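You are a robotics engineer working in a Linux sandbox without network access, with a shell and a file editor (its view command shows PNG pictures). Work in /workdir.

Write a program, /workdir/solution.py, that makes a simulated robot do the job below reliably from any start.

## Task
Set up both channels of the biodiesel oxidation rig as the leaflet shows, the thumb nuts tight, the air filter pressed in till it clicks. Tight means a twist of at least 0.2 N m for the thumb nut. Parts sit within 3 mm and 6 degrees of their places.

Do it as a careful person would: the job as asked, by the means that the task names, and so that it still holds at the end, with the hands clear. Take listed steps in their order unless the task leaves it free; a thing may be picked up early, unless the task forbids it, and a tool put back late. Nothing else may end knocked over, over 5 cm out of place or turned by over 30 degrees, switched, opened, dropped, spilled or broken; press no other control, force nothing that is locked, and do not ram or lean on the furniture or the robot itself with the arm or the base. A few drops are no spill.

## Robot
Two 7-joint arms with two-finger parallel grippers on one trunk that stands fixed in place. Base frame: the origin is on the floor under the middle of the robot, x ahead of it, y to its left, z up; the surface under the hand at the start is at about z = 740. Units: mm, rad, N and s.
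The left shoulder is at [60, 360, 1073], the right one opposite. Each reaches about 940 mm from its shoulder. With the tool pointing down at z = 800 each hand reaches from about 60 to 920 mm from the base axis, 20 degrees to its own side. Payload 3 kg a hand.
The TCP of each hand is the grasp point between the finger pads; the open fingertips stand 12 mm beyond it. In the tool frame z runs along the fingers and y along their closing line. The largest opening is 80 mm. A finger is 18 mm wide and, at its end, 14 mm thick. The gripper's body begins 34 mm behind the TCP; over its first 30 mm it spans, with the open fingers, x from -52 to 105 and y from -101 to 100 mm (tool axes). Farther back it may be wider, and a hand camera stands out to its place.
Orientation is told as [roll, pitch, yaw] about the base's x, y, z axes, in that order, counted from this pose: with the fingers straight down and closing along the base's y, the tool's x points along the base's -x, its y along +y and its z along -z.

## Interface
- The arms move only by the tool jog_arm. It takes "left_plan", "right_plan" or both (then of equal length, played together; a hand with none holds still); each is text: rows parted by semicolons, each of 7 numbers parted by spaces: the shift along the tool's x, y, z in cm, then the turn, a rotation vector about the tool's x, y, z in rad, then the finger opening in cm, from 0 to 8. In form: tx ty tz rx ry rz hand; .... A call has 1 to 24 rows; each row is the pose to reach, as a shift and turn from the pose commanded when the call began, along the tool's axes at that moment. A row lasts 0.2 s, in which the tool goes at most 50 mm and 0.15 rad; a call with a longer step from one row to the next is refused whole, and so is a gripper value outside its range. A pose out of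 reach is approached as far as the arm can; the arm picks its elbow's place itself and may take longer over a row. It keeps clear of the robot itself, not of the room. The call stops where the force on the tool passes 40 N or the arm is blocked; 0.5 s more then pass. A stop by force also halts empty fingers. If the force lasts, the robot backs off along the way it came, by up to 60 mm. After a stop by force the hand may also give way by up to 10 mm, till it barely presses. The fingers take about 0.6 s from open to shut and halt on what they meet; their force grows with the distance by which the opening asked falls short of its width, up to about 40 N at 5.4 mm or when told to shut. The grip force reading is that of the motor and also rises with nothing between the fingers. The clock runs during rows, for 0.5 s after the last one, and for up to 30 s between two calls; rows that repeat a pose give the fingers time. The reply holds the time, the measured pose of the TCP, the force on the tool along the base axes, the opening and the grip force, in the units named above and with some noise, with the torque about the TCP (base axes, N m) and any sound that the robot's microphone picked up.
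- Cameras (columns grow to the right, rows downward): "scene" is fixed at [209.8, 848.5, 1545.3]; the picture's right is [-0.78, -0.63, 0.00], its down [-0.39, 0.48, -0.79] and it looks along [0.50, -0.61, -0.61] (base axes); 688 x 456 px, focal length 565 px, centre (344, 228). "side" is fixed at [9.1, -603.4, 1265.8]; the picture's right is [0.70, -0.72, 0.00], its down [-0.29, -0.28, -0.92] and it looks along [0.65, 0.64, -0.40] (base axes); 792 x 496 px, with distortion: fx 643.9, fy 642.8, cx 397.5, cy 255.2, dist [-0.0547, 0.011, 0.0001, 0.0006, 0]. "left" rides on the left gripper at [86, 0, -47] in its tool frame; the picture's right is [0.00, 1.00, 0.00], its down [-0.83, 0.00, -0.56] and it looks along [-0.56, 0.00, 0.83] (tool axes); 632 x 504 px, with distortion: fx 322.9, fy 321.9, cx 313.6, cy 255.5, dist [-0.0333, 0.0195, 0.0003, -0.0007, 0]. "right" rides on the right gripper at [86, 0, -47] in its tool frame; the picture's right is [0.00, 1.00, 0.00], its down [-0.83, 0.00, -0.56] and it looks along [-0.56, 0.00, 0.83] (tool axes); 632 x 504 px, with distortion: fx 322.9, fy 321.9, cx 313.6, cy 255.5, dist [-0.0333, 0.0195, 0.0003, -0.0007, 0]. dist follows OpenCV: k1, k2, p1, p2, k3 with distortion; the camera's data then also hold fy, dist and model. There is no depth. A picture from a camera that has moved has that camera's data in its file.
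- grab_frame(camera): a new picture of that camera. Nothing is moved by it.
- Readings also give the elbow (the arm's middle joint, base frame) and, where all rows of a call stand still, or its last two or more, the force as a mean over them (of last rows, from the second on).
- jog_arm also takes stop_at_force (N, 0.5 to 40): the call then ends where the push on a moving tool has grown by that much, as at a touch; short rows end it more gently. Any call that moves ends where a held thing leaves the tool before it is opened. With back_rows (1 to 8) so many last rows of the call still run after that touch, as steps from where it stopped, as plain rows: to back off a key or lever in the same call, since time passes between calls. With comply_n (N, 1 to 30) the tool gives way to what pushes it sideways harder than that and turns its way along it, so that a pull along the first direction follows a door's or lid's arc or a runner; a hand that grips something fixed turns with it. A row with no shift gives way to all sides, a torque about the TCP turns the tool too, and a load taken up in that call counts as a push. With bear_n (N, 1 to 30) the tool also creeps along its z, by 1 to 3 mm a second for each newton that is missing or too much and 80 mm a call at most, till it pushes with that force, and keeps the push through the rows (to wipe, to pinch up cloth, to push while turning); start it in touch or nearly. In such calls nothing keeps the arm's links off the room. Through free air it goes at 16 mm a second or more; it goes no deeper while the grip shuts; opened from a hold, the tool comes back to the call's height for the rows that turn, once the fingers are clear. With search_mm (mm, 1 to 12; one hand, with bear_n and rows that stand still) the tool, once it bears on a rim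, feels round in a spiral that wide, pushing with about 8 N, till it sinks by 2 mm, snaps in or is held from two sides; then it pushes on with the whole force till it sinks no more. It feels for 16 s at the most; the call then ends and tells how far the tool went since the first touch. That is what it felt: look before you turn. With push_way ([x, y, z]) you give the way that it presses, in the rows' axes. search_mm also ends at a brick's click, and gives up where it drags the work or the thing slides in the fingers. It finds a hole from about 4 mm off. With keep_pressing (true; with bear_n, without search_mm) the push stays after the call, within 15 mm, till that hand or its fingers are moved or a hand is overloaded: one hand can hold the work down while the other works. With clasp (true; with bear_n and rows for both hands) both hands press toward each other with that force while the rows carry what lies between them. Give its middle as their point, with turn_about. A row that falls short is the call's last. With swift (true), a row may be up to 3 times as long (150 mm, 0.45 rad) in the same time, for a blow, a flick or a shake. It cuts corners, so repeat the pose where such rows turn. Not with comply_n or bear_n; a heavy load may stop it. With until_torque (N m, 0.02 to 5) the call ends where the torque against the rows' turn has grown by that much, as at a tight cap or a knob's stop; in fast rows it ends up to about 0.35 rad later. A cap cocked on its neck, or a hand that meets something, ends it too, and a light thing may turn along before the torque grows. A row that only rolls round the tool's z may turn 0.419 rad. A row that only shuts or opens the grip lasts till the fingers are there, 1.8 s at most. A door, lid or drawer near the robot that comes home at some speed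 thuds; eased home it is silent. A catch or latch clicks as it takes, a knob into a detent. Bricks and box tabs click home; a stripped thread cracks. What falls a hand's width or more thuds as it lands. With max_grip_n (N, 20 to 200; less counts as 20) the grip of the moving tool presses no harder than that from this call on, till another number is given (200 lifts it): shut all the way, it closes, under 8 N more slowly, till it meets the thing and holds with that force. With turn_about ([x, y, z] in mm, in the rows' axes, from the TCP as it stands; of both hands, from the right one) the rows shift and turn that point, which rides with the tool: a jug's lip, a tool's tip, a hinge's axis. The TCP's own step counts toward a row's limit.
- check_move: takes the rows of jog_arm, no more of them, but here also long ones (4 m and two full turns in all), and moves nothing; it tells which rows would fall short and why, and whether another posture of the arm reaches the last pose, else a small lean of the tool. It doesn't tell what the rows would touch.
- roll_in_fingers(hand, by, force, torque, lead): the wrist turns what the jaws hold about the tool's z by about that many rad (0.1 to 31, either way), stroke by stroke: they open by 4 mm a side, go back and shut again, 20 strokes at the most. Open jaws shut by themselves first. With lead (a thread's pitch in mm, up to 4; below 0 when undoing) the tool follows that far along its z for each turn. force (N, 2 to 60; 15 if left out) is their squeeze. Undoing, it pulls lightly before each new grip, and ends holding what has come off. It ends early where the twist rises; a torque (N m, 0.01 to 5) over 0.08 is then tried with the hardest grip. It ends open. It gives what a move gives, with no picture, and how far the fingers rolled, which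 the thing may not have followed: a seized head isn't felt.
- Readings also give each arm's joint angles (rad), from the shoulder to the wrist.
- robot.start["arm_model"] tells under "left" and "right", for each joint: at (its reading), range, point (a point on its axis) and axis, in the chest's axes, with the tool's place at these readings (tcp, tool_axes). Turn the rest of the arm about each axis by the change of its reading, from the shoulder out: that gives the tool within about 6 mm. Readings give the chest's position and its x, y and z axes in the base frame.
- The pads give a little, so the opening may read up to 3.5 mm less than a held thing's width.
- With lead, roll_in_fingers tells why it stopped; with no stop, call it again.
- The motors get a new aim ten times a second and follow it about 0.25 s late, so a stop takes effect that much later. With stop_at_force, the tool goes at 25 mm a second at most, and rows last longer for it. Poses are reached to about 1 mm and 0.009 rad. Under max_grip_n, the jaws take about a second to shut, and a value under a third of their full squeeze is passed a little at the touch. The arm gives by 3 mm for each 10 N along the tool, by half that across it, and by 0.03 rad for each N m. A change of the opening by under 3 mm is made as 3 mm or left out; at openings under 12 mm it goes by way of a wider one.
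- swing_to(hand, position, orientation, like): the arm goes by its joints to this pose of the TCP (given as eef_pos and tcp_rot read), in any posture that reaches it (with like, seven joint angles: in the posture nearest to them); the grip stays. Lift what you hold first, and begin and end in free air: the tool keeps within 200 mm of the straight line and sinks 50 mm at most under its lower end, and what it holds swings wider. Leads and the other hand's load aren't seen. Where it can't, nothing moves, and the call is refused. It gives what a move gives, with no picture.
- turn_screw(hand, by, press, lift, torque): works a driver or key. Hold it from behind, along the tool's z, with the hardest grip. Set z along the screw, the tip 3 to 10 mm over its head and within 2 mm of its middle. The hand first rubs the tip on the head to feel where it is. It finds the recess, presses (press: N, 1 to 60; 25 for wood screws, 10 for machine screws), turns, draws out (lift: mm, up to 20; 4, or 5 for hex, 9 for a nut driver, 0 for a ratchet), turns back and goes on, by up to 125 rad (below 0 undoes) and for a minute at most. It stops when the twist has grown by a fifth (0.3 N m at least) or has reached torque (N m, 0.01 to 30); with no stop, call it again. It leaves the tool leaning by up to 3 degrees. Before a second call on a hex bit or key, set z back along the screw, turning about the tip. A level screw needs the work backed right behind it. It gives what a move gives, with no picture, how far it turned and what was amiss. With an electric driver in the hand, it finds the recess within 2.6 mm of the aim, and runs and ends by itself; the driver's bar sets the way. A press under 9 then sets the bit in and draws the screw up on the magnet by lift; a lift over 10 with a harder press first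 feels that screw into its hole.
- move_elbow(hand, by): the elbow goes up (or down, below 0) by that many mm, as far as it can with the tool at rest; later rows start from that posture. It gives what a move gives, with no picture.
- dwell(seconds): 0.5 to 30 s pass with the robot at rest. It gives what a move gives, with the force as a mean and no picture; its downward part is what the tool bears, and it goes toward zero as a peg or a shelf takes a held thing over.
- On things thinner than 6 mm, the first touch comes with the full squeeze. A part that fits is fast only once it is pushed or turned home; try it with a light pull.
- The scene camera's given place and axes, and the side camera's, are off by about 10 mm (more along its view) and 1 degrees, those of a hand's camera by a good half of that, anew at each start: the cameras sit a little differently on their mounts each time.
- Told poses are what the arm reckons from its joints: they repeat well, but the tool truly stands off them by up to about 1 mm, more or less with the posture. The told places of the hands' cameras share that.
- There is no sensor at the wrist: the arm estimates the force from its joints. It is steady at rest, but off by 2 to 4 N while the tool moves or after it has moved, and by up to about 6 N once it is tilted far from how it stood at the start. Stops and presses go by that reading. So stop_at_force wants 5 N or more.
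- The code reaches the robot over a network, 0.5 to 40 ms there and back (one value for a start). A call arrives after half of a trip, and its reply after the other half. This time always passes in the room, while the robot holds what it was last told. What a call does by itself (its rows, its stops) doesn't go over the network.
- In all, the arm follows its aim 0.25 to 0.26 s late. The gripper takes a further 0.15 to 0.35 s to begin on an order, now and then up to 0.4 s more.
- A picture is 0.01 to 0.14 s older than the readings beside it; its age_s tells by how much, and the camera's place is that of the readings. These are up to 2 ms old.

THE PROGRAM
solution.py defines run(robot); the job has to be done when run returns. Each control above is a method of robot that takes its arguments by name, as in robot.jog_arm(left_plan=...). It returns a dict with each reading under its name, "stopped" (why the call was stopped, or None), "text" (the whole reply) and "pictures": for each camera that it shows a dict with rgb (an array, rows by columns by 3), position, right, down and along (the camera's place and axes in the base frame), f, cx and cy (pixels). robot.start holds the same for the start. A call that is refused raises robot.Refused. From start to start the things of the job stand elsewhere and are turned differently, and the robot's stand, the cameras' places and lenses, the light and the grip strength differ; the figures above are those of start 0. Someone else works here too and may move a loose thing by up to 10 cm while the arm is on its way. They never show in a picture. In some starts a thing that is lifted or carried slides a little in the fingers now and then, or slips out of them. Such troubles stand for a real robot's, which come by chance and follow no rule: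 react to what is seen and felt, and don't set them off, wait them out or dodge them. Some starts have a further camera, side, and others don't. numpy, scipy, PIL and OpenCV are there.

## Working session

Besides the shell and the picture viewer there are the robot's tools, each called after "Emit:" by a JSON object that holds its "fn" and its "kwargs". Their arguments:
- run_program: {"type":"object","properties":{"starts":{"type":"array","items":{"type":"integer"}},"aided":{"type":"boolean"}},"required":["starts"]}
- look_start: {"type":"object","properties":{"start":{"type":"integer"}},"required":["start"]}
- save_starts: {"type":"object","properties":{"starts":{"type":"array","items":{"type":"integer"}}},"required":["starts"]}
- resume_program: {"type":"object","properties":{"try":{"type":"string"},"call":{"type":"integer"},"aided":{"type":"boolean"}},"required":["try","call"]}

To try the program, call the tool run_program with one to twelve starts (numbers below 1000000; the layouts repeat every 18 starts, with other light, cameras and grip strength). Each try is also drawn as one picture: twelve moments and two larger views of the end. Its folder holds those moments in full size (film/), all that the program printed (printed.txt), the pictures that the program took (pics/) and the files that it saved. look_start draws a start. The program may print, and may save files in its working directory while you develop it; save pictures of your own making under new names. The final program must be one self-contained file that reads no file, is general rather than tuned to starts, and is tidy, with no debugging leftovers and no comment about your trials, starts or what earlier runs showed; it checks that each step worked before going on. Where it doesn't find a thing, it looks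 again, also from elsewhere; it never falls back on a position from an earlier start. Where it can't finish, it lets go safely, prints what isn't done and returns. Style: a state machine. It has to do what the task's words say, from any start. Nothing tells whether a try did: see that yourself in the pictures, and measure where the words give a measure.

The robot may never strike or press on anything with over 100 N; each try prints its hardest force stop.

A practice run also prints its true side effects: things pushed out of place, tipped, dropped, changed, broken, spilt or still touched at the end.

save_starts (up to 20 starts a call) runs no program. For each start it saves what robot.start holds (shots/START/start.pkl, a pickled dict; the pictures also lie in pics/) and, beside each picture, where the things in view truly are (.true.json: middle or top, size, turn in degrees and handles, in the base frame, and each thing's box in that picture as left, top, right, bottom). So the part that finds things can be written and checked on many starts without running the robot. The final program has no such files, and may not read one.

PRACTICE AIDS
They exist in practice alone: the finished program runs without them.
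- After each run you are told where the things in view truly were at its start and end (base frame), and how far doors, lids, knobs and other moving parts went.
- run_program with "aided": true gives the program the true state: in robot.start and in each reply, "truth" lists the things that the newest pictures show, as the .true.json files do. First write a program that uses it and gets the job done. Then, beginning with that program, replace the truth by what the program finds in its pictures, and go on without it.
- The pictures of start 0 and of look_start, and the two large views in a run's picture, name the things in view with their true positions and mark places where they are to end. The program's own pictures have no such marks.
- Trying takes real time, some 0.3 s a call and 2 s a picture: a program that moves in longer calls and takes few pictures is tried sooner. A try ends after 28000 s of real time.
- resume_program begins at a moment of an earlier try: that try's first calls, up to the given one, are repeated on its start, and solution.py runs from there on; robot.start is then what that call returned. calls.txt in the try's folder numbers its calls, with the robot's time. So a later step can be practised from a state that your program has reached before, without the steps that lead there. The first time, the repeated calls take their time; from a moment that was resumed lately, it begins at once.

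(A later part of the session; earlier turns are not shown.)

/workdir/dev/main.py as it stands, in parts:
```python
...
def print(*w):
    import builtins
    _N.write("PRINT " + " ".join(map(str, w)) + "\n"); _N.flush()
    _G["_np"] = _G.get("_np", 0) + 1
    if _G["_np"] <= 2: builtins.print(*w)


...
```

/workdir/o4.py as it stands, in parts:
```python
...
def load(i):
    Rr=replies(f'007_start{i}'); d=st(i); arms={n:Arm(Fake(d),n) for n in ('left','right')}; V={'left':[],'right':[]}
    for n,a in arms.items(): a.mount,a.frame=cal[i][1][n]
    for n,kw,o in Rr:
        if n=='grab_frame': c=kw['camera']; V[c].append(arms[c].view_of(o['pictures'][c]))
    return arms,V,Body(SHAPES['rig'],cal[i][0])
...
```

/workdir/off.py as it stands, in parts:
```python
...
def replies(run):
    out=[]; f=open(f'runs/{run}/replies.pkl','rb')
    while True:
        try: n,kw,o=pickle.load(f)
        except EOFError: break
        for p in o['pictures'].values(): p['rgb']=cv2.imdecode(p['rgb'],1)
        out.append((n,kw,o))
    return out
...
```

Emit:
{"fn": "run_program", "kwargs": {"starts": [141,142,143,144,145,146,147,148,149,150,151,152]}}

```text
start 141: the program ran to its end; ended at 1007 s after 366 calls; force stops 0; side effects: none; picture: runs/043_start141/film.png
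truly, at the start (base frame, mm): heat sleeve middle [677.0, 260.0, 769.0], turned -103.0 degrees; reaction tube middle [775.0, 407.0, 806.0], turned -90.0 degrees; measuring cup middle [690.0, 439.0, 775.0], turned -94.0 degrees; cup cover middle [595.0, 362.0, 752.0], turned -122.0 degrees; tube head middle [605.0, 248.0, 747.0], turned 86.0 degrees; air lance middle [780.0, 300.0, 817.0], turned 0.0 degrees; electrode middle [757.0, -160.0, 788.0], turned -90.0 degrees; vapour bridge middle [807.0, -190.0, 796.0], turned -90.0 degrees; heat sleeve middle [680.0, -176.0, 769.0], turned -99.0 degrees; reaction tube middle [775.0, 347.0, 806.0], turned -90.0 degrees; measuring cup middle [563.0, -294.0, 775.0], turned -115.0 degrees; cup cover middle [574.0, -181.0, 752.0], turned 95.0 degrees; tube head middle [577.0, -83.0, 747.0], turned -85.0 degrees; air lance middle [780.0, 258.0, 817.0], turned 0.0 degrees; electrode middle [757.0, -210.0, 788.0], turned -90.0 degrees; vapour bridge middle [807.0, -290.0, 796.0], turned -90.0 degrees
truly, at the end (base frame, mm): heat sleeve middle [725.0, 92.0, 779.0], turned -155.0 degrees; reaction tube middle [725.0, 92.0, 813.0], turned -157.0 degrees; measuring cup middle [726.0, 167.0, 830.0], turned -154.0 degrees; cup cover middle [726.0, 156.0, 870.0], turned -91.0 degrees; tube head middle [725.0, 104.0, 874.0], turned 89.0 degrees; air lance middle [750.0, 85.0, 850.0], turned 0.0 degrees; electrode middle [725.0, 176.0, 857.0], turned -125.0 degrees; vapour bridge middle [725.0, 127.0, 895.0], turned -92.0 degrees; heat sleeve middle [725.0, 8.0, 779.0], turned -54.0 degrees; reaction tube middle [726.0, 7.0, 813.0], turned -75.0 degrees; measuring cup middle [725.0, -67.0, 830.0], turned -73.0 degrees; cup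 cover middle [725.0, -57.0, 870.0], turned 90.0 degrees; tube head middle [726.0, -5.0, 874.0], turned -91.0 degrees; air lance middle [751.0, 15.0, 850.0], turned 0.0 degrees; electrode middle [725.0, -77.0, 857.0], turned -22.0 degrees; vapour bridge middle [726.0, -27.0, 895.0], turned 89.0 degrees

start 142: the program ran to its end; ended at 973 s after 379 calls; force stops 0; side effects: none; picture: runs/043_start142/film.png
truly, at the start (base frame, mm): heat sleeve middle [704.0, 262.0, 769.0], turned -89.0 degrees; reaction tube middle [775.0, 407.0, 806.0], turned -90.0 degrees; measuring cup middle [672.0, 401.0, 775.0], turned -101.0 degrees; cup cover middle [597.0, 308.0, 752.0], turned -114.0 degrees; tube head middle [602.0, 184.0, 747.0], turned 84.0 degrees; air lance middle [780.0, 300.0, 817.0], turned 0.0 degrees; electrode middle [757.0, -160.0, 788.0], turned -90.0 degrees; vapour bridge middle [807.0, -190.0, 796.0], turned -90.0 degrees; heat sleeve middle [706.0, -176.0, 769.0], turned -88.0 degrees; reaction tube middle [775.0, 347.0, 806.0], turned -90.0 degrees; measuring cup middle [664.0, -332.0, 775.0], turned -107.0 degrees; cup cover middle [576.0, -241.0, 752.0], turned 81.0 degrees; tube head middle [611.0, -119.0, 747.0], turned -106.0 degrees; air lance middle [780.0, 258.0, 817.0], turned 0.0 degrees; electrode middle [757.0, -210.0, 788.0], turned -90.0 degrees; vapour bridge middle [807.0, -290.0, 796.0], turned -90.0 degrees
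truly, at the end (base frame, mm): heat sleeve middle [725.0, 92.0, 779.0], turned -180.0 degrees; reaction tube middle [725.0, 92.0, 813.0], turned -159.0 degrees; measuring cup middle [724.0, 166.0, 830.0], turned -158.0 degrees; cup cover middle [724.0, 155.0, 870.0], turned -89.0 degrees; tube head middle [725.0, 105.0, 874.0], turned 90.0 degrees; air lance middle [750.0, 85.0, 850.0], turned 0.0 degrees; electrode middle [724.0, 175.0, 857.0], turned -125.0 degrees; vapour bridge middle [725.0, 127.0, 895.0], turned -89.0 degrees; heat sleeve middle [725.0, 8.0, 779.0], turned -40.0 degrees; reaction tube middle [725.0, 8.0, 813.0], turned -75.0 degrees; measuring cup middle [725.0, -67.0, 830.0], turned -57.0 degrees; cup cover middle [725.0, -56.0, 870.0], turned 89.0 degrees; tube head middle [725.0, -5.0, 874.0], turned -91.0 degrees; air lance middle [750.0, 15.0, 850.0], turned 0.0 degrees; electrode middle [725.0, -76.0, 857.0], turned -22.0 degrees; vapour bridge middle [725.0, -27.0, 895.0], turned 89.0 degrees

start 143: the program ran to its end; ended at 991 s after 379 calls; force stops 0; side effects: none; picture: runs/043_start143/film.png
truly, at the start (base frame, mm): heat sleeve middle [676.0, 285.0, 769.0], turned -77.0 degrees; reaction tube middle [775.0, 407.0, 806.0], turned -90.0 degrees; measuring cup middle [624.0, 429.0, 775.0], turned -104.0 degrees; cup cover middle [575.0, 278.0, 752.0], turned -89.0 degrees; tube head middle [591.0, 190.0, 747.0], turned 80.0 degrees; air lance middle [780.0, 300.0, 817.0], turned 0.0 degrees; electrode middle [757.0, -160.0, 788.0], turned -90.0 degrees; vapour bridge middle [807.0, -190.0, 796.0], turned -90.0 degrees; heat sleeve middle [681.0, -187.0, 769.0], turned -108.0 degrees; reaction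 tube middle [775.0, 347.0, 806.0], turned -90.0 degrees; measuring cup middle [655.0, -305.0, 775.0], turned -89.0 degrees; cup cover middle [566.0, -250.0, 752.0], turned 102.0 degrees; tube head middle [584.0, -63.0, 747.0], turned -58.0 degrees; air lance middle [780.0, 258.0, 817.0], turned 0.0 degrees; electrode middle [757.0, -210.0, 788.0], turned -90.0 degrees; vapour bridge middle [807.0, -290.0, 796.0], turned -90.0 degrees
truly, at the end (base frame, mm): heat sleeve middle [725.0, 92.0, 779.0], turned -138.0 degrees; reaction tube middle [726.0, 92.0, 813.0], turned -161.0 degrees; measuring cup middle [725.0, 167.0, 830.0], turned -165.0 degrees; cup cover middle [726.0, 156.0, 870.0], turned -90.0 degrees; tube head middle [725.0, 105.0, 874.0], turned 91.0 degrees; air lance middle [750.0, 85.0, 850.0], turned 0.0 degrees; electrode middle [725.0, 176.0, 857.0], turned -125.0 degrees; vapour bridge middle [725.0, 127.0, 895.0], turned -90.0 degrees; heat sleeve middle [725.0, 7.0, 779.0], turned -59.0 degrees; reaction tube middle [726.0, 7.0, 813.0], turned -74.0 degrees; measuring cup middle [724.0, -67.0, 830.0], turned -43.0 degrees; cup cover middle [724.0, -56.0, 870.0], turned 89.0 degrees; tube head middle [726.0, -5.0, 874.0], turned -91.0 degrees; air lance middle [751.0, 15.0, 850.0], turned 0.0 degrees; electrode middle [724.0, -76.0, 857.0], turned -22.0 degrees; vapour bridge middle [725.0, -27.0, 895.0], turned 88.0 degrees

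start 144: the program ran to its end; ended at 1017 s after 361 calls; force stops 0; side effects: none; picture: runs/043_start144/film.png
truly, at the start (base frame, mm): heat sleeve middle [668.0, 232.0, 769.0], turned -104.0 degrees; reaction tube middle [775.0, 407.0, 806.0], turned -90.0 degrees; measuring cup middle [609.0, 402.0, 775.0], turned -86.0 degrees; cup cover middle [580.0, 318.0, 752.0], turned -95.0 degrees; tube head middle [568.0, 178.0, 747.0], turned 124.0 degrees; air lance middle [780.0, 300.0, 817.0], turned 0.0 degrees; electrode middle [757.0, -160.0, 788.0], turned -90.0 degrees; vapour bridge middle [807.0, -190.0, 796.0], turned -90.0 degrees; heat sleeve middle [686.0, -180.0, 769.0], turned -109.0 degrees; reaction tube middle [775.0, 347.0, 806.0], turned -90.0 degrees; measuring cup middle [596.0, -307.0, 775.0], turned -93.0 degrees; cup cover middle [591.0, -207.0, 752.0], turned 109.0 degrees; tube head middle [605.0, -97.0, 747.0], turned -49.0 degrees; air lance middle [780.0, 258.0, 817.0], turned 0.0 degrees; electrode middle [757.0, -210.0, 788.0], turned -90.0 degrees; vapour bridge middle [807.0, -290.0, 796.0], turned -90.0 degrees
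truly, at the end (base frame, mm): heat sleeve middle [726.0, 92.0, 779.0], turned -71.0 degrees; reaction tube middle [725.0, 93.0, 813.0], turned -158.0 degrees; measuring cup middle [725.0, 166.0, 830.0], turned -144.0 degrees; cup cover middle [725.0, 155.0, 870.0], turned -91.0 degrees; tube head middle [725.0, 105.0, 874.0], turned 89.0 degrees; air lance middle [750.0, 85.0, 850.0], turned -1.0 degrees; electrode middle [726.0, 176.0, 857.0], turned -125.0 degrees; vapour bridge middle [725.0, 127.0, 895.0], turned -90.0 degrees; heat sleeve middle [725.0, 8.0, 779.0], turned -62.0 degrees; reaction tube middle [725.0, 7.0, 813.0], turned -75.0 degrees; measuring cup middle [725.0, -67.0, 830.0], turned -49.0 degrees; cup cover middle [724.0, -57.0, 870.0], turned 89.0 degrees; tube head middle [725.0, -5.0, 874.0], turned -91.0 degrees; air lance middle [750.0, 15.0, 850.0], turned 0.0 degrees; electrode middle [724.0, -77.0, 857.0], turned -22.0 degrees; vapour bridge middle [725.0, -27.0, 895.0], turned 89.0 degrees

start 145: the program ran to its end; ended at 995 s after 382 calls; force stops 0; side effects: none; picture: runs/043_start145/film.png
truly, at the start (base frame, mm): heat sleeve middle [688.0, 245.0, 769.0], turned -97.0 degrees; reaction tube middle [775.0, 407.0, 806.0], turned -90.0 degrees; measuring cup middle [652.0, 408.0, 775.0], turned -83.0 degrees; cup cover middle [592.0, 290.0, 752.0], turned -106.0 degrees; tube head middle [563.0, 179.0, 747.0], turned 111.0 degrees; air lance middle [780.0, 300.0, 817.0], turned 0.0 degrees; electrode middle [757.0, -160.0, 788.0], turned -90.0 degrees; vapour bridge middle [807.0, -190.0, 796.0], turned -90.0 degrees; heat sleeve middle [682.0, -164.0, 769.0], turned -86.0 degrees; reaction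 tube middle [775.0, 347.0, 806.0], turned -90.0 degrees; measuring cup middle [635.0, -313.0, 775.0], turned -94.0 degrees; cup cover middle [590.0, -179.0, 752.0], turned 67.0 degrees; tube head middle [586.0, -79.0, 747.0], turned -89.0 degrees; air lance middle [780.0, 258.0, 817.0], turned 0.0 degrees; electrode middle [757.0, -210.0, 788.0], turned -90.0 degrees; vapour bridge middle [807.0, -290.0, 796.0], turned -90.0 degrees
truly, at the end (base frame, mm): heat sleeve middle [725.0, 92.0, 779.0], turned 140.0 degrees; reaction tube middle [725.0, 93.0, 813.0], turned -158.0 degrees; measuring cup middle [725.0, 167.0, 830.0], turned -140.0 degrees; cup cover middle [725.0, 156.0, 870.0], turned -91.0 degrees; tube head middle [725.0, 105.0, 874.0], turned 89.0 degrees; air lance middle [750.0, 85.0, 850.0], turned -1.0 degrees; electrode middle [726.0, 176.0, 857.0], turned -125.0 degrees; vapour bridge middle [725.0, 127.0, 895.0], turned -90.0 degrees; heat sleeve middle [725.0, 8.0, 779.0], turned -34.0 degrees; reaction tube middle [725.0, 8.0, 813.0], turned -77.0 degrees; measuring cup middle [726.0, -67.0, 830.0], turned -47.0 degrees; cup cover middle [725.0, -56.0, 870.0], turned 90.0 degrees; tube head middle [725.0, -5.0, 874.0], turned -90.0 degrees; air lance middle [750.0, 15.0, 850.0], turned 1.0 degrees; electrode middle [726.0, -76.0, 857.0], turned -22.0 degrees; vapour bridge middle [725.0, -27.0, 895.0], turned 90.0 degrees

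start 146: the program ran to its end; ended at 1139 s after 433 calls; force stops 0; side effects: none; picture: runs/043_start146/film.png
truly, at the start (base frame, mm): heat sleeve middle [704.0, 276.0, 769.0], turned -101.0 degrees; reaction tube middle [775.0, 407.0, 806.0], turned -90.0 degrees; measuring cup middle [646.0, 418.0, 775.0], turned -111.0 degrees; cup cover middle [612.0, 293.0, 752.0], turned -89.0 degrees; tube head middle [557.0, 164.0, 747.0], turned 91.0 degrees; air lance middle [780.0, 300.0, 817.0], turned 0.0 degrees; electrode middle [757.0, -160.0, 788.0], turned -90.0 degrees; vapour bridge middle [807.0, -190.0, 796.0], turned -90.0 degrees; heat sleeve middle [696.0, -159.0, 769.0], turned -92.0 degrees; reaction tube middle [775.0, 347.0, 806.0], turned -90.0 degrees; measuring cup middle [673.0, -238.0, 775.0], turned -93.0 degrees; cup cover middle [592.0, -223.0, 752.0], turned 95.0 degrees; tube head middle [579.0, -71.0, 747.0], turned -60.0 degrees; air lance middle [780.0, 258.0, 817.0], turned 0.0 degrees; electrode middle [757.0, -210.0, 788.0], turned -90.0 degrees; vapour bridge middle [807.0, -290.0, 796.0], turned -90.0 degrees
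truly, at the end (base frame, mm): heat sleeve middle [725.0, 92.0, 779.0], turned 37.0 degrees; reaction tube middle [725.0, 93.0, 813.0], turned -158.0 degrees; measuring cup middle [725.0, 167.0, 830.0], turned -169.0 degrees; cup cover middle [726.0, 156.0, 870.0], turned -90.0 degrees; tube head middle [725.0, 105.0, 874.0], turned 90.0 degrees; air lance middle [750.0, 85.0, 850.0], turned -1.0 degrees; electrode middle [726.0, 176.0, 857.0], turned -67.0 degrees; vapour bridge middle [725.0, 127.0, 895.0], turned -90.0 degrees; heat sleeve middle [725.0, 8.0, 779.0], turned -49.0 degrees; reaction tube middle [724.0, 8.0, 813.0], turned -75.0 degrees; measuring cup middle [725.0, -67.0, 830.0], turned -56.0 degrees; cup cover middle [725.0, -56.0, 870.0], turned 89.0 degrees; tube head middle [725.0, -4.0, 874.0], turned -89.0 degrees; air lance middle [750.0, 15.0, 850.0], turned 0.0 degrees; electrode middle [725.0, -76.0, 857.0], turned -22.0 degrees; vapour bridge middle [725.0, -27.0, 895.0], turned 90.0 degrees

start 147: the program ran to its end; ended at 974 s after 368 calls; force stops 0; side effects: none; picture: runs/043_start147/film.png
truly, at the start (base frame, mm): heat sleeve middle [680.0, 238.0, 769.0], turned -102.0 degrees; reaction tube middle [775.0, 407.0, 806.0], turned -90.0 degrees; measuring cup middle [643.0, 427.0, 775.0], turned -82.0 degrees; cup cover middle [585.0, 276.0, 752.0], turned -104.0 degrees; tube head middle [558.0, 165.0, 747.0], turned 98.0 degrees; air lance middle [780.0, 300.0, 817.0], turned 0.0 degrees; electrode middle [757.0, -160.0, 788.0], turned -90.0 degrees; vapour bridge middle [807.0, -190.0, 796.0], turned -90.0 degrees; heat sleeve middle [679.0, -149.0, 769.0], turned -83.0 degrees; reaction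 tube middle [775.0, 347.0, 806.0], turned -90.0 degrees; measuring cup middle [649.0, -310.0, 775.0], turned -93.0 degrees; cup cover middle [598.0, -186.0, 752.0], turned 85.0 degrees; tube head middle [606.0, -71.0, 747.0], turned -83.0 degrees; air lance middle [780.0, 258.0, 817.0], turned 0.0 degrees; electrode middle [757.0, -210.0, 788.0], turned -90.0 degrees; vapour bridge middle [807.0, -290.0, 796.0], turned -90.0 degrees
truly, at the end (base frame, mm): heat sleeve middle [725.0, 93.0, 779.0], turned 130.0 degrees; reaction tube middle [725.0, 93.0, 813.0], turned -158.0 degrees; measuring cup middle [725.0, 167.0, 830.0], turned -139.0 degrees; cup cover middle [725.0, 156.0, 870.0], turned -91.0 degrees; tube head middle [725.0, 105.0, 874.0], turned 88.0 degrees; air lance middle [750.0, 85.0, 850.0], turned -1.0 degrees; electrode middle [725.0, 175.0, 857.0], turned -80.0 degrees; vapour bridge middle [725.0, 127.0, 895.0], turned -90.0 degrees; heat sleeve middle [725.0, 8.0, 779.0], turned 27.0 degrees; reaction tube middle [725.0, 8.0, 813.0], turned -75.0 degrees; measuring cup middle [725.0, -66.0, 830.0], turned -48.0 degrees; cup cover middle [725.0, -56.0, 870.0], turned 90.0 degrees; tube head middle [725.0, -4.0, 874.0], turned -90.0 degrees; air lance middle [751.0, 15.0, 850.0], turned -1.0 degrees; electrode middle [725.0, -75.0, 857.0], turned -22.0 degrees; vapour bridge middle [725.0, -27.0, 895.0], turned 90.0 degrees

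start 148: the program ran to its end; ended at 1472 s after 415 calls; force stops 0; side effects: none; picture: runs/043_start148/film.png
truly, at the start (base frame, mm): heat sleeve middle [691.0, 228.0, 769.0], turned -117.0 degrees; reaction tube middle [775.0, 407.0, 806.0], turned -90.0 degrees; measuring cup middle [629.0, 396.0, 775.0], turned -110.0 degrees; cup cover middle [607.0, 284.0, 752.0], turned -98.0 degrees; tube head middle [564.0, 177.0, 747.0], turned 90.0 degrees; air lance middle [780.0, 300.0, 817.0], turned 0.0 degrees; electrode middle [757.0, -160.0, 788.0], turned -90.0 degrees; vapour bridge middle [807.0, -190.0, 796.0], turned -90.0 degrees; heat sleeve middle [694.0, -170.0, 769.0], turned -64.0 degrees; reaction tube middle [775.0, 347.0, 806.0], turned -90.0 degrees; measuring cup middle [634.0, -326.0, 775.0], turned -76.0 degrees; cup cover middle [590.0, -180.0, 752.0], turned 102.0 degrees; tube head middle [573.0, -52.0, 747.0], turned -58.0 degrees; air lance middle [780.0, 258.0, 817.0], turned 0.0 degrees; electrode middle [757.0, -210.0, 788.0], turned -90.0 degrees; vapour bridge middle [807.0, -290.0, 796.0], turned -90.0 degrees
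truly, at the end (base frame, mm): heat sleeve middle [724.0, 92.0, 779.0], turned -87.0 degrees; reaction tube middle [724.0, 92.0, 813.0], turned -157.0 degrees; measuring cup middle [726.0, 167.0, 830.0], turned -165.0 degrees; cup cover middle [726.0, 156.0, 870.0], turned -90.0 degrees; tube head middle [725.0, 104.0, 874.0], turned 89.0 degrees; air lance middle [750.0, 84.0, 850.0], turned 0.0 degrees; electrode middle [726.0, 175.0, 857.0], turned -125.0 degrees; vapour bridge middle [725.0, 127.0, 895.0], turned -91.0 degrees; heat sleeve middle [725.0, 8.0, 779.0], turned -19.0 degrees; reaction tube middle [725.0, 8.0, 813.0], turned -75.0 degrees; measuring cup middle [725.0, -67.0, 830.0], turned -29.0 degrees; cup cover middle [725.0, -56.0, 870.0], turned 89.0 degrees; tube head middle [726.0, -4.0, 874.0], turned -91.0 degrees; air lance middle [751.0, 15.0, 850.0], turned 0.0 degrees; electrode middle [725.0, -76.0, 857.0], turned -22.0 degrees; vapour bridge middle [725.0, -27.0, 895.0], turned 89.0 degrees

start 149: the program ran to its end; ended at 1002 s after 389 calls; force stops 0; side effects: none; picture: runs/043_start149/film.png
truly, at the start (base frame, mm): heat sleeve middle [696.0, 230.0, 769.0], turned -96.0 degrees; reaction tube middle [775.0, 407.0, 806.0], turned -90.0 degrees; measuring cup middle [664.0, 321.0, 775.0], turned -70.0 degrees; cup cover middle [584.0, 336.0, 752.0], turned -93.0 degrees; tube head middle [570.0, 199.0, 747.0], turned 110.0 degrees; air lance middle [780.0, 300.0, 817.0], turned 0.0 degrees; electrode middle [757.0, -160.0, 788.0], turned -90.0 degrees; vapour bridge middle [807.0, -190.0, 796.0], turned -90.0 degrees; heat sleeve middle [702.0, -168.0, 769.0], turned -95.0 degrees; reaction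 tube middle [775.0, 347.0, 806.0], turned -90.0 degrees; measuring cup middle [655.0, -291.0, 775.0], turned -79.0 degrees; cup cover middle [618.0, -184.0, 752.0], turned 97.0 degrees; tube head middle [563.0, -56.0, 747.0], turned -109.0 degrees; air lance middle [780.0, 258.0, 817.0], turned 0.0 degrees; electrode middle [757.0, -210.0, 788.0], turned -90.0 degrees; vapour bridge middle [807.0, -290.0, 796.0], turned -90.0 degrees
truly, at the end (base frame, mm): heat sleeve middle [725.0, 93.0, 779.0], turned -61.0 degrees; reaction tube middle [726.0, 92.0, 813.0], turned -157.0 degrees; measuring cup middle [724.0, 167.0, 830.0], turned -116.0 degrees; cup cover middle [725.0, 156.0, 870.0], turned -89.0 degrees; tube head middle [726.0, 105.0, 874.0], turned 90.0 degrees; air lance middle [750.0, 85.0, 850.0], turned 0.0 degrees; electrode middle [725.0, 176.0, 857.0], turned -125.0 degrees; vapour bridge middle [725.0, 127.0, 895.0], turned -89.0 degrees; heat sleeve middle [725.0, 8.0, 779.0], turned -50.0 degrees; reaction tube middle [726.0, 8.0, 813.0], turned -71.0 degrees; measuring cup middle [725.0, -67.0, 830.0], turned -37.0 degrees; cup cover middle [725.0, -56.0, 870.0], turned 91.0 degrees; tube head middle [725.0, -4.0, 874.0], turned -90.0 degrees; air lance middle [750.0, 15.0, 850.0], turned 0.0 degrees; electrode middle [725.0, -76.0, 857.0], turned -22.0 degrees; vapour bridge middle [725.0, -27.0, 895.0], turned 90.0 degrees

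start 150: the program ran to its end; ended at 1063 s after 372 calls; force stops 0; side effects: none; picture: runs/043_start150/film.png
truly, at the start (base frame, mm): heat sleeve middle [693.0, 241.0, 769.0], turned -76.0 degrees; reaction tube middle [775.0, 407.0, 806.0], turned -90.0 degrees; measuring cup middle [616.0, 426.0, 775.0], turned -99.0 degrees; cup cover middle [613.0, 332.0, 752.0], turned -94.0 degrees; tube head middle [618.0, 229.0, 747.0], turned 76.0 degrees; air lance middle [780.0, 300.0, 817.0], turned 0.0 degrees; electrode middle [757.0, -160.0, 788.0], turned -90.0 degrees; vapour bridge middle [807.0, -190.0, 796.0], turned -90.0 degrees; heat sleeve middle [659.0, -181.0, 769.0], turned -84.0 degrees; reaction tube middle [775.0, 347.0, 806.0], turned -90.0 degrees; measuring cup middle [683.0, -292.0, 775.0], turned -123.0 degrees; cup cover middle [586.0, -248.0, 752.0], turned 88.0 degrees; tube head middle [559.0, -56.0, 747.0], turned -77.0 degrees; air lance middle [780.0, 258.0, 817.0], turned 0.0 degrees; electrode middle [757.0, -210.0, 788.0], turned -90.0 degrees; vapour bridge middle [807.0, -290.0, 796.0], turned -90.0 degrees
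truly, at the end (base frame, mm): heat sleeve middle [725.0, 92.0, 779.0], turned 154.0 degrees; reaction tube middle [724.0, 91.0, 813.0], turned -157.0 degrees; measuring cup middle [725.0, 167.0, 830.0], turned -158.0 degrees; cup cover middle [725.0, 156.0, 870.0], turned -90.0 degrees; tube head middle [725.0, 104.0, 874.0], turned 88.0 degrees; air lance middle [750.0, 85.0, 850.0], turned 1.0 degrees; electrode middle [725.0, 175.0, 857.0], turned -125.0 degrees; vapour bridge middle [724.0, 127.0, 895.0], turned -90.0 degrees; heat sleeve middle [725.0, 8.0, 779.0], turned -39.0 degrees; reaction tube middle [725.0, 7.0, 813.0], turned -74.0 degrees; measuring cup middle [725.0, -67.0, 830.0], turned -80.0 degrees; cup cover middle [726.0, -56.0, 870.0], turned 90.0 degrees; tube head middle [725.0, -5.0, 874.0], turned -89.0 degrees; air lance middle [750.0, 15.0, 850.0], turned 1.0 degrees; electrode middle [726.0, -76.0, 857.0], turned -22.0 degrees; vapour bridge middle [725.0, -27.0, 895.0], turned 90.0 degrees

start 151: the program ran to its end; ended at 1117 s after 401 calls; force stops 0; side effects: none; picture: runs/043_start151/film.png
truly, at the start (base frame, mm): heat sleeve middle [662.0, 306.0, 769.0], turned -103.0 degrees; reaction tube middle [775.0, 407.0, 806.0], turned -90.0 degrees; measuring cup middle [570.0, 401.0, 775.0], turned -85.0 degrees; cup cover middle [578.0, 304.0, 752.0], turned -99.0 degrees; tube head middle [561.0, 166.0, 747.0], turned 109.0 degrees; air lance middle [780.0, 300.0, 817.0], turned 0.0 degrees; electrode middle [757.0, -160.0, 788.0], turned -90.0 degrees; vapour bridge middle [807.0, -190.0, 796.0], turned -90.0 degrees; heat sleeve middle [691.0, -188.0, 769.0], turned -116.0 degrees;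 reaction tube middle [775.0, 347.0, 806.0], turned -90.0 degrees; measuring cup middle [640.0, -299.0, 775.0], turned -114.0 degrees; cup cover middle [600.0, -186.0, 752.0], turned 106.0 degrees; tube head middle [564.0, -77.0, 747.0], turned -89.0 degrees; air lance middle [780.0, 258.0, 817.0], turned 0.0 degrees; electrode middle [757.0, -210.0, 788.0], turned -90.0 degrees; vapour bridge middle [807.0, -290.0, 796.0], turned -90.0 degrees
truly, at the end (base frame, mm): heat sleeve middle [725.0, 92.0, 779.0], turned -163.0 degrees; reaction tube middle [724.0, 92.0, 813.0], turned -159.0 degrees; measuring cup middle [725.0, 167.0, 830.0], turned -144.0 degrees; cup cover middle [725.0, 156.0, 870.0], turned -90.0 degrees; tube head middle [725.0, 104.0, 874.0], turned 90.0 degrees; air lance middle [750.0, 85.0, 850.0], turned 0.0 degrees; electrode middle [725.0, 176.0, 857.0], turned -135.0 degrees; vapour bridge middle [725.0, 127.0, 895.0], turned -90.0 degrees; heat sleeve middle [725.0, 7.0, 779.0], turned -68.0 degrees; reaction tube middle [726.0, 7.0, 813.0], turned -74.0 degrees; measuring cup middle [725.0, -67.0, 830.0], turned -69.0 degrees; cup cover middle [725.0, -56.0, 870.0], turned 90.0 degrees; tube head middle [725.0, -5.0, 874.0], turned -90.0 degrees; air lance middle [751.0, 15.0, 850.0], turned 0.0 degrees; electrode middle [726.0, -77.0, 857.0], turned -23.0 degrees; vapour bridge middle [725.0, -28.0, 895.0], turned 89.0 degrees

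start 152: the program ran to its end; ended at 956 s after 365 calls; force stops 0; side effects: none; picture: runs/043_start152/film.png
truly, at the start (base frame, mm): heat sleeve middle [662.0, 283.0, 769.0], turned -84.0 degrees; reaction tube middle [775.0, 407.0, 806.0], turned -90.0 degrees; measuring cup middle [573.0, 399.0, 775.0], turned -94.0 degrees; cup cover middle [573.0, 296.0, 752.0], turned -97.0 degrees; tube head middle [591.0, 185.0, 747.0], turned 107.0 degrees; air lance middle [780.0, 300.0, 817.0], turned 0.0 degrees; electrode middle [757.0, -160.0, 788.0], turned -90.0 degrees; vapour bridge middle [807.0, -190.0, 796.0], turned -90.0 degrees; heat sleeve middle [667.0, -194.0, 769.0], turned -105.0 degrees; reaction tube middle [775.0, 347.0, 806.0], turned -90.0 degrees; measuring cup middle [663.0, -295.0, 775.0], turned -63.0 degrees; cup cover middle [584.0, -197.0, 752.0], turned 106.0 degrees; tube head middle [554.0, -49.0, 747.0], turned -91.0 degrees; air lance middle [780.0, 258.0, 817.0], turned 0.0 degrees; electrode middle [757.0, -210.0, 788.0], turned -90.0 degrees; vapour bridge middle [807.0, -290.0, 796.0], turned -90.0 degrees
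truly, at the end (base frame, mm): heat sleeve middle [725.0, 92.0, 779.0], turned -139.0 degrees; reaction tube middle [725.0, 92.0, 813.0], turned -156.0 degrees; measuring cup middle [726.0, 167.0, 830.0], turned -151.0 degrees; cup cover middle [726.0, 156.0, 870.0], turned -91.0 degrees; tube head middle [725.0, 104.0, 874.0], turned 89.0 degrees; air lance middle [751.0, 85.0, 850.0], turned 0.0 degrees; electrode middle [726.0, 176.0, 857.0], turned -73.0 degrees; vapour bridge middle [725.0, 127.0, 895.0], turned -90.0 degrees; heat sleeve middle [725.0, 8.0, 779.0], turned -56.0 degrees; reaction tube middle [726.0, 8.0, 813.0], turned -76.0 degrees; measuring cup middle [725.0, -67.0, 830.0], turned -17.0 degrees; cup cover middle [726.0, -56.0, 870.0], turned 90.0 degrees; tube head middle [726.0, -4.0, 874.0], turned -90.0 degrees; air lance middle [751.0, 15.0, 850.0], turned 0.0 degrees; electrode middle [726.0, -76.0, 857.0], turned -22.0 degrees; vapour bridge middle [726.0, -27.0, 895.0], turned 90.0 degrees
```

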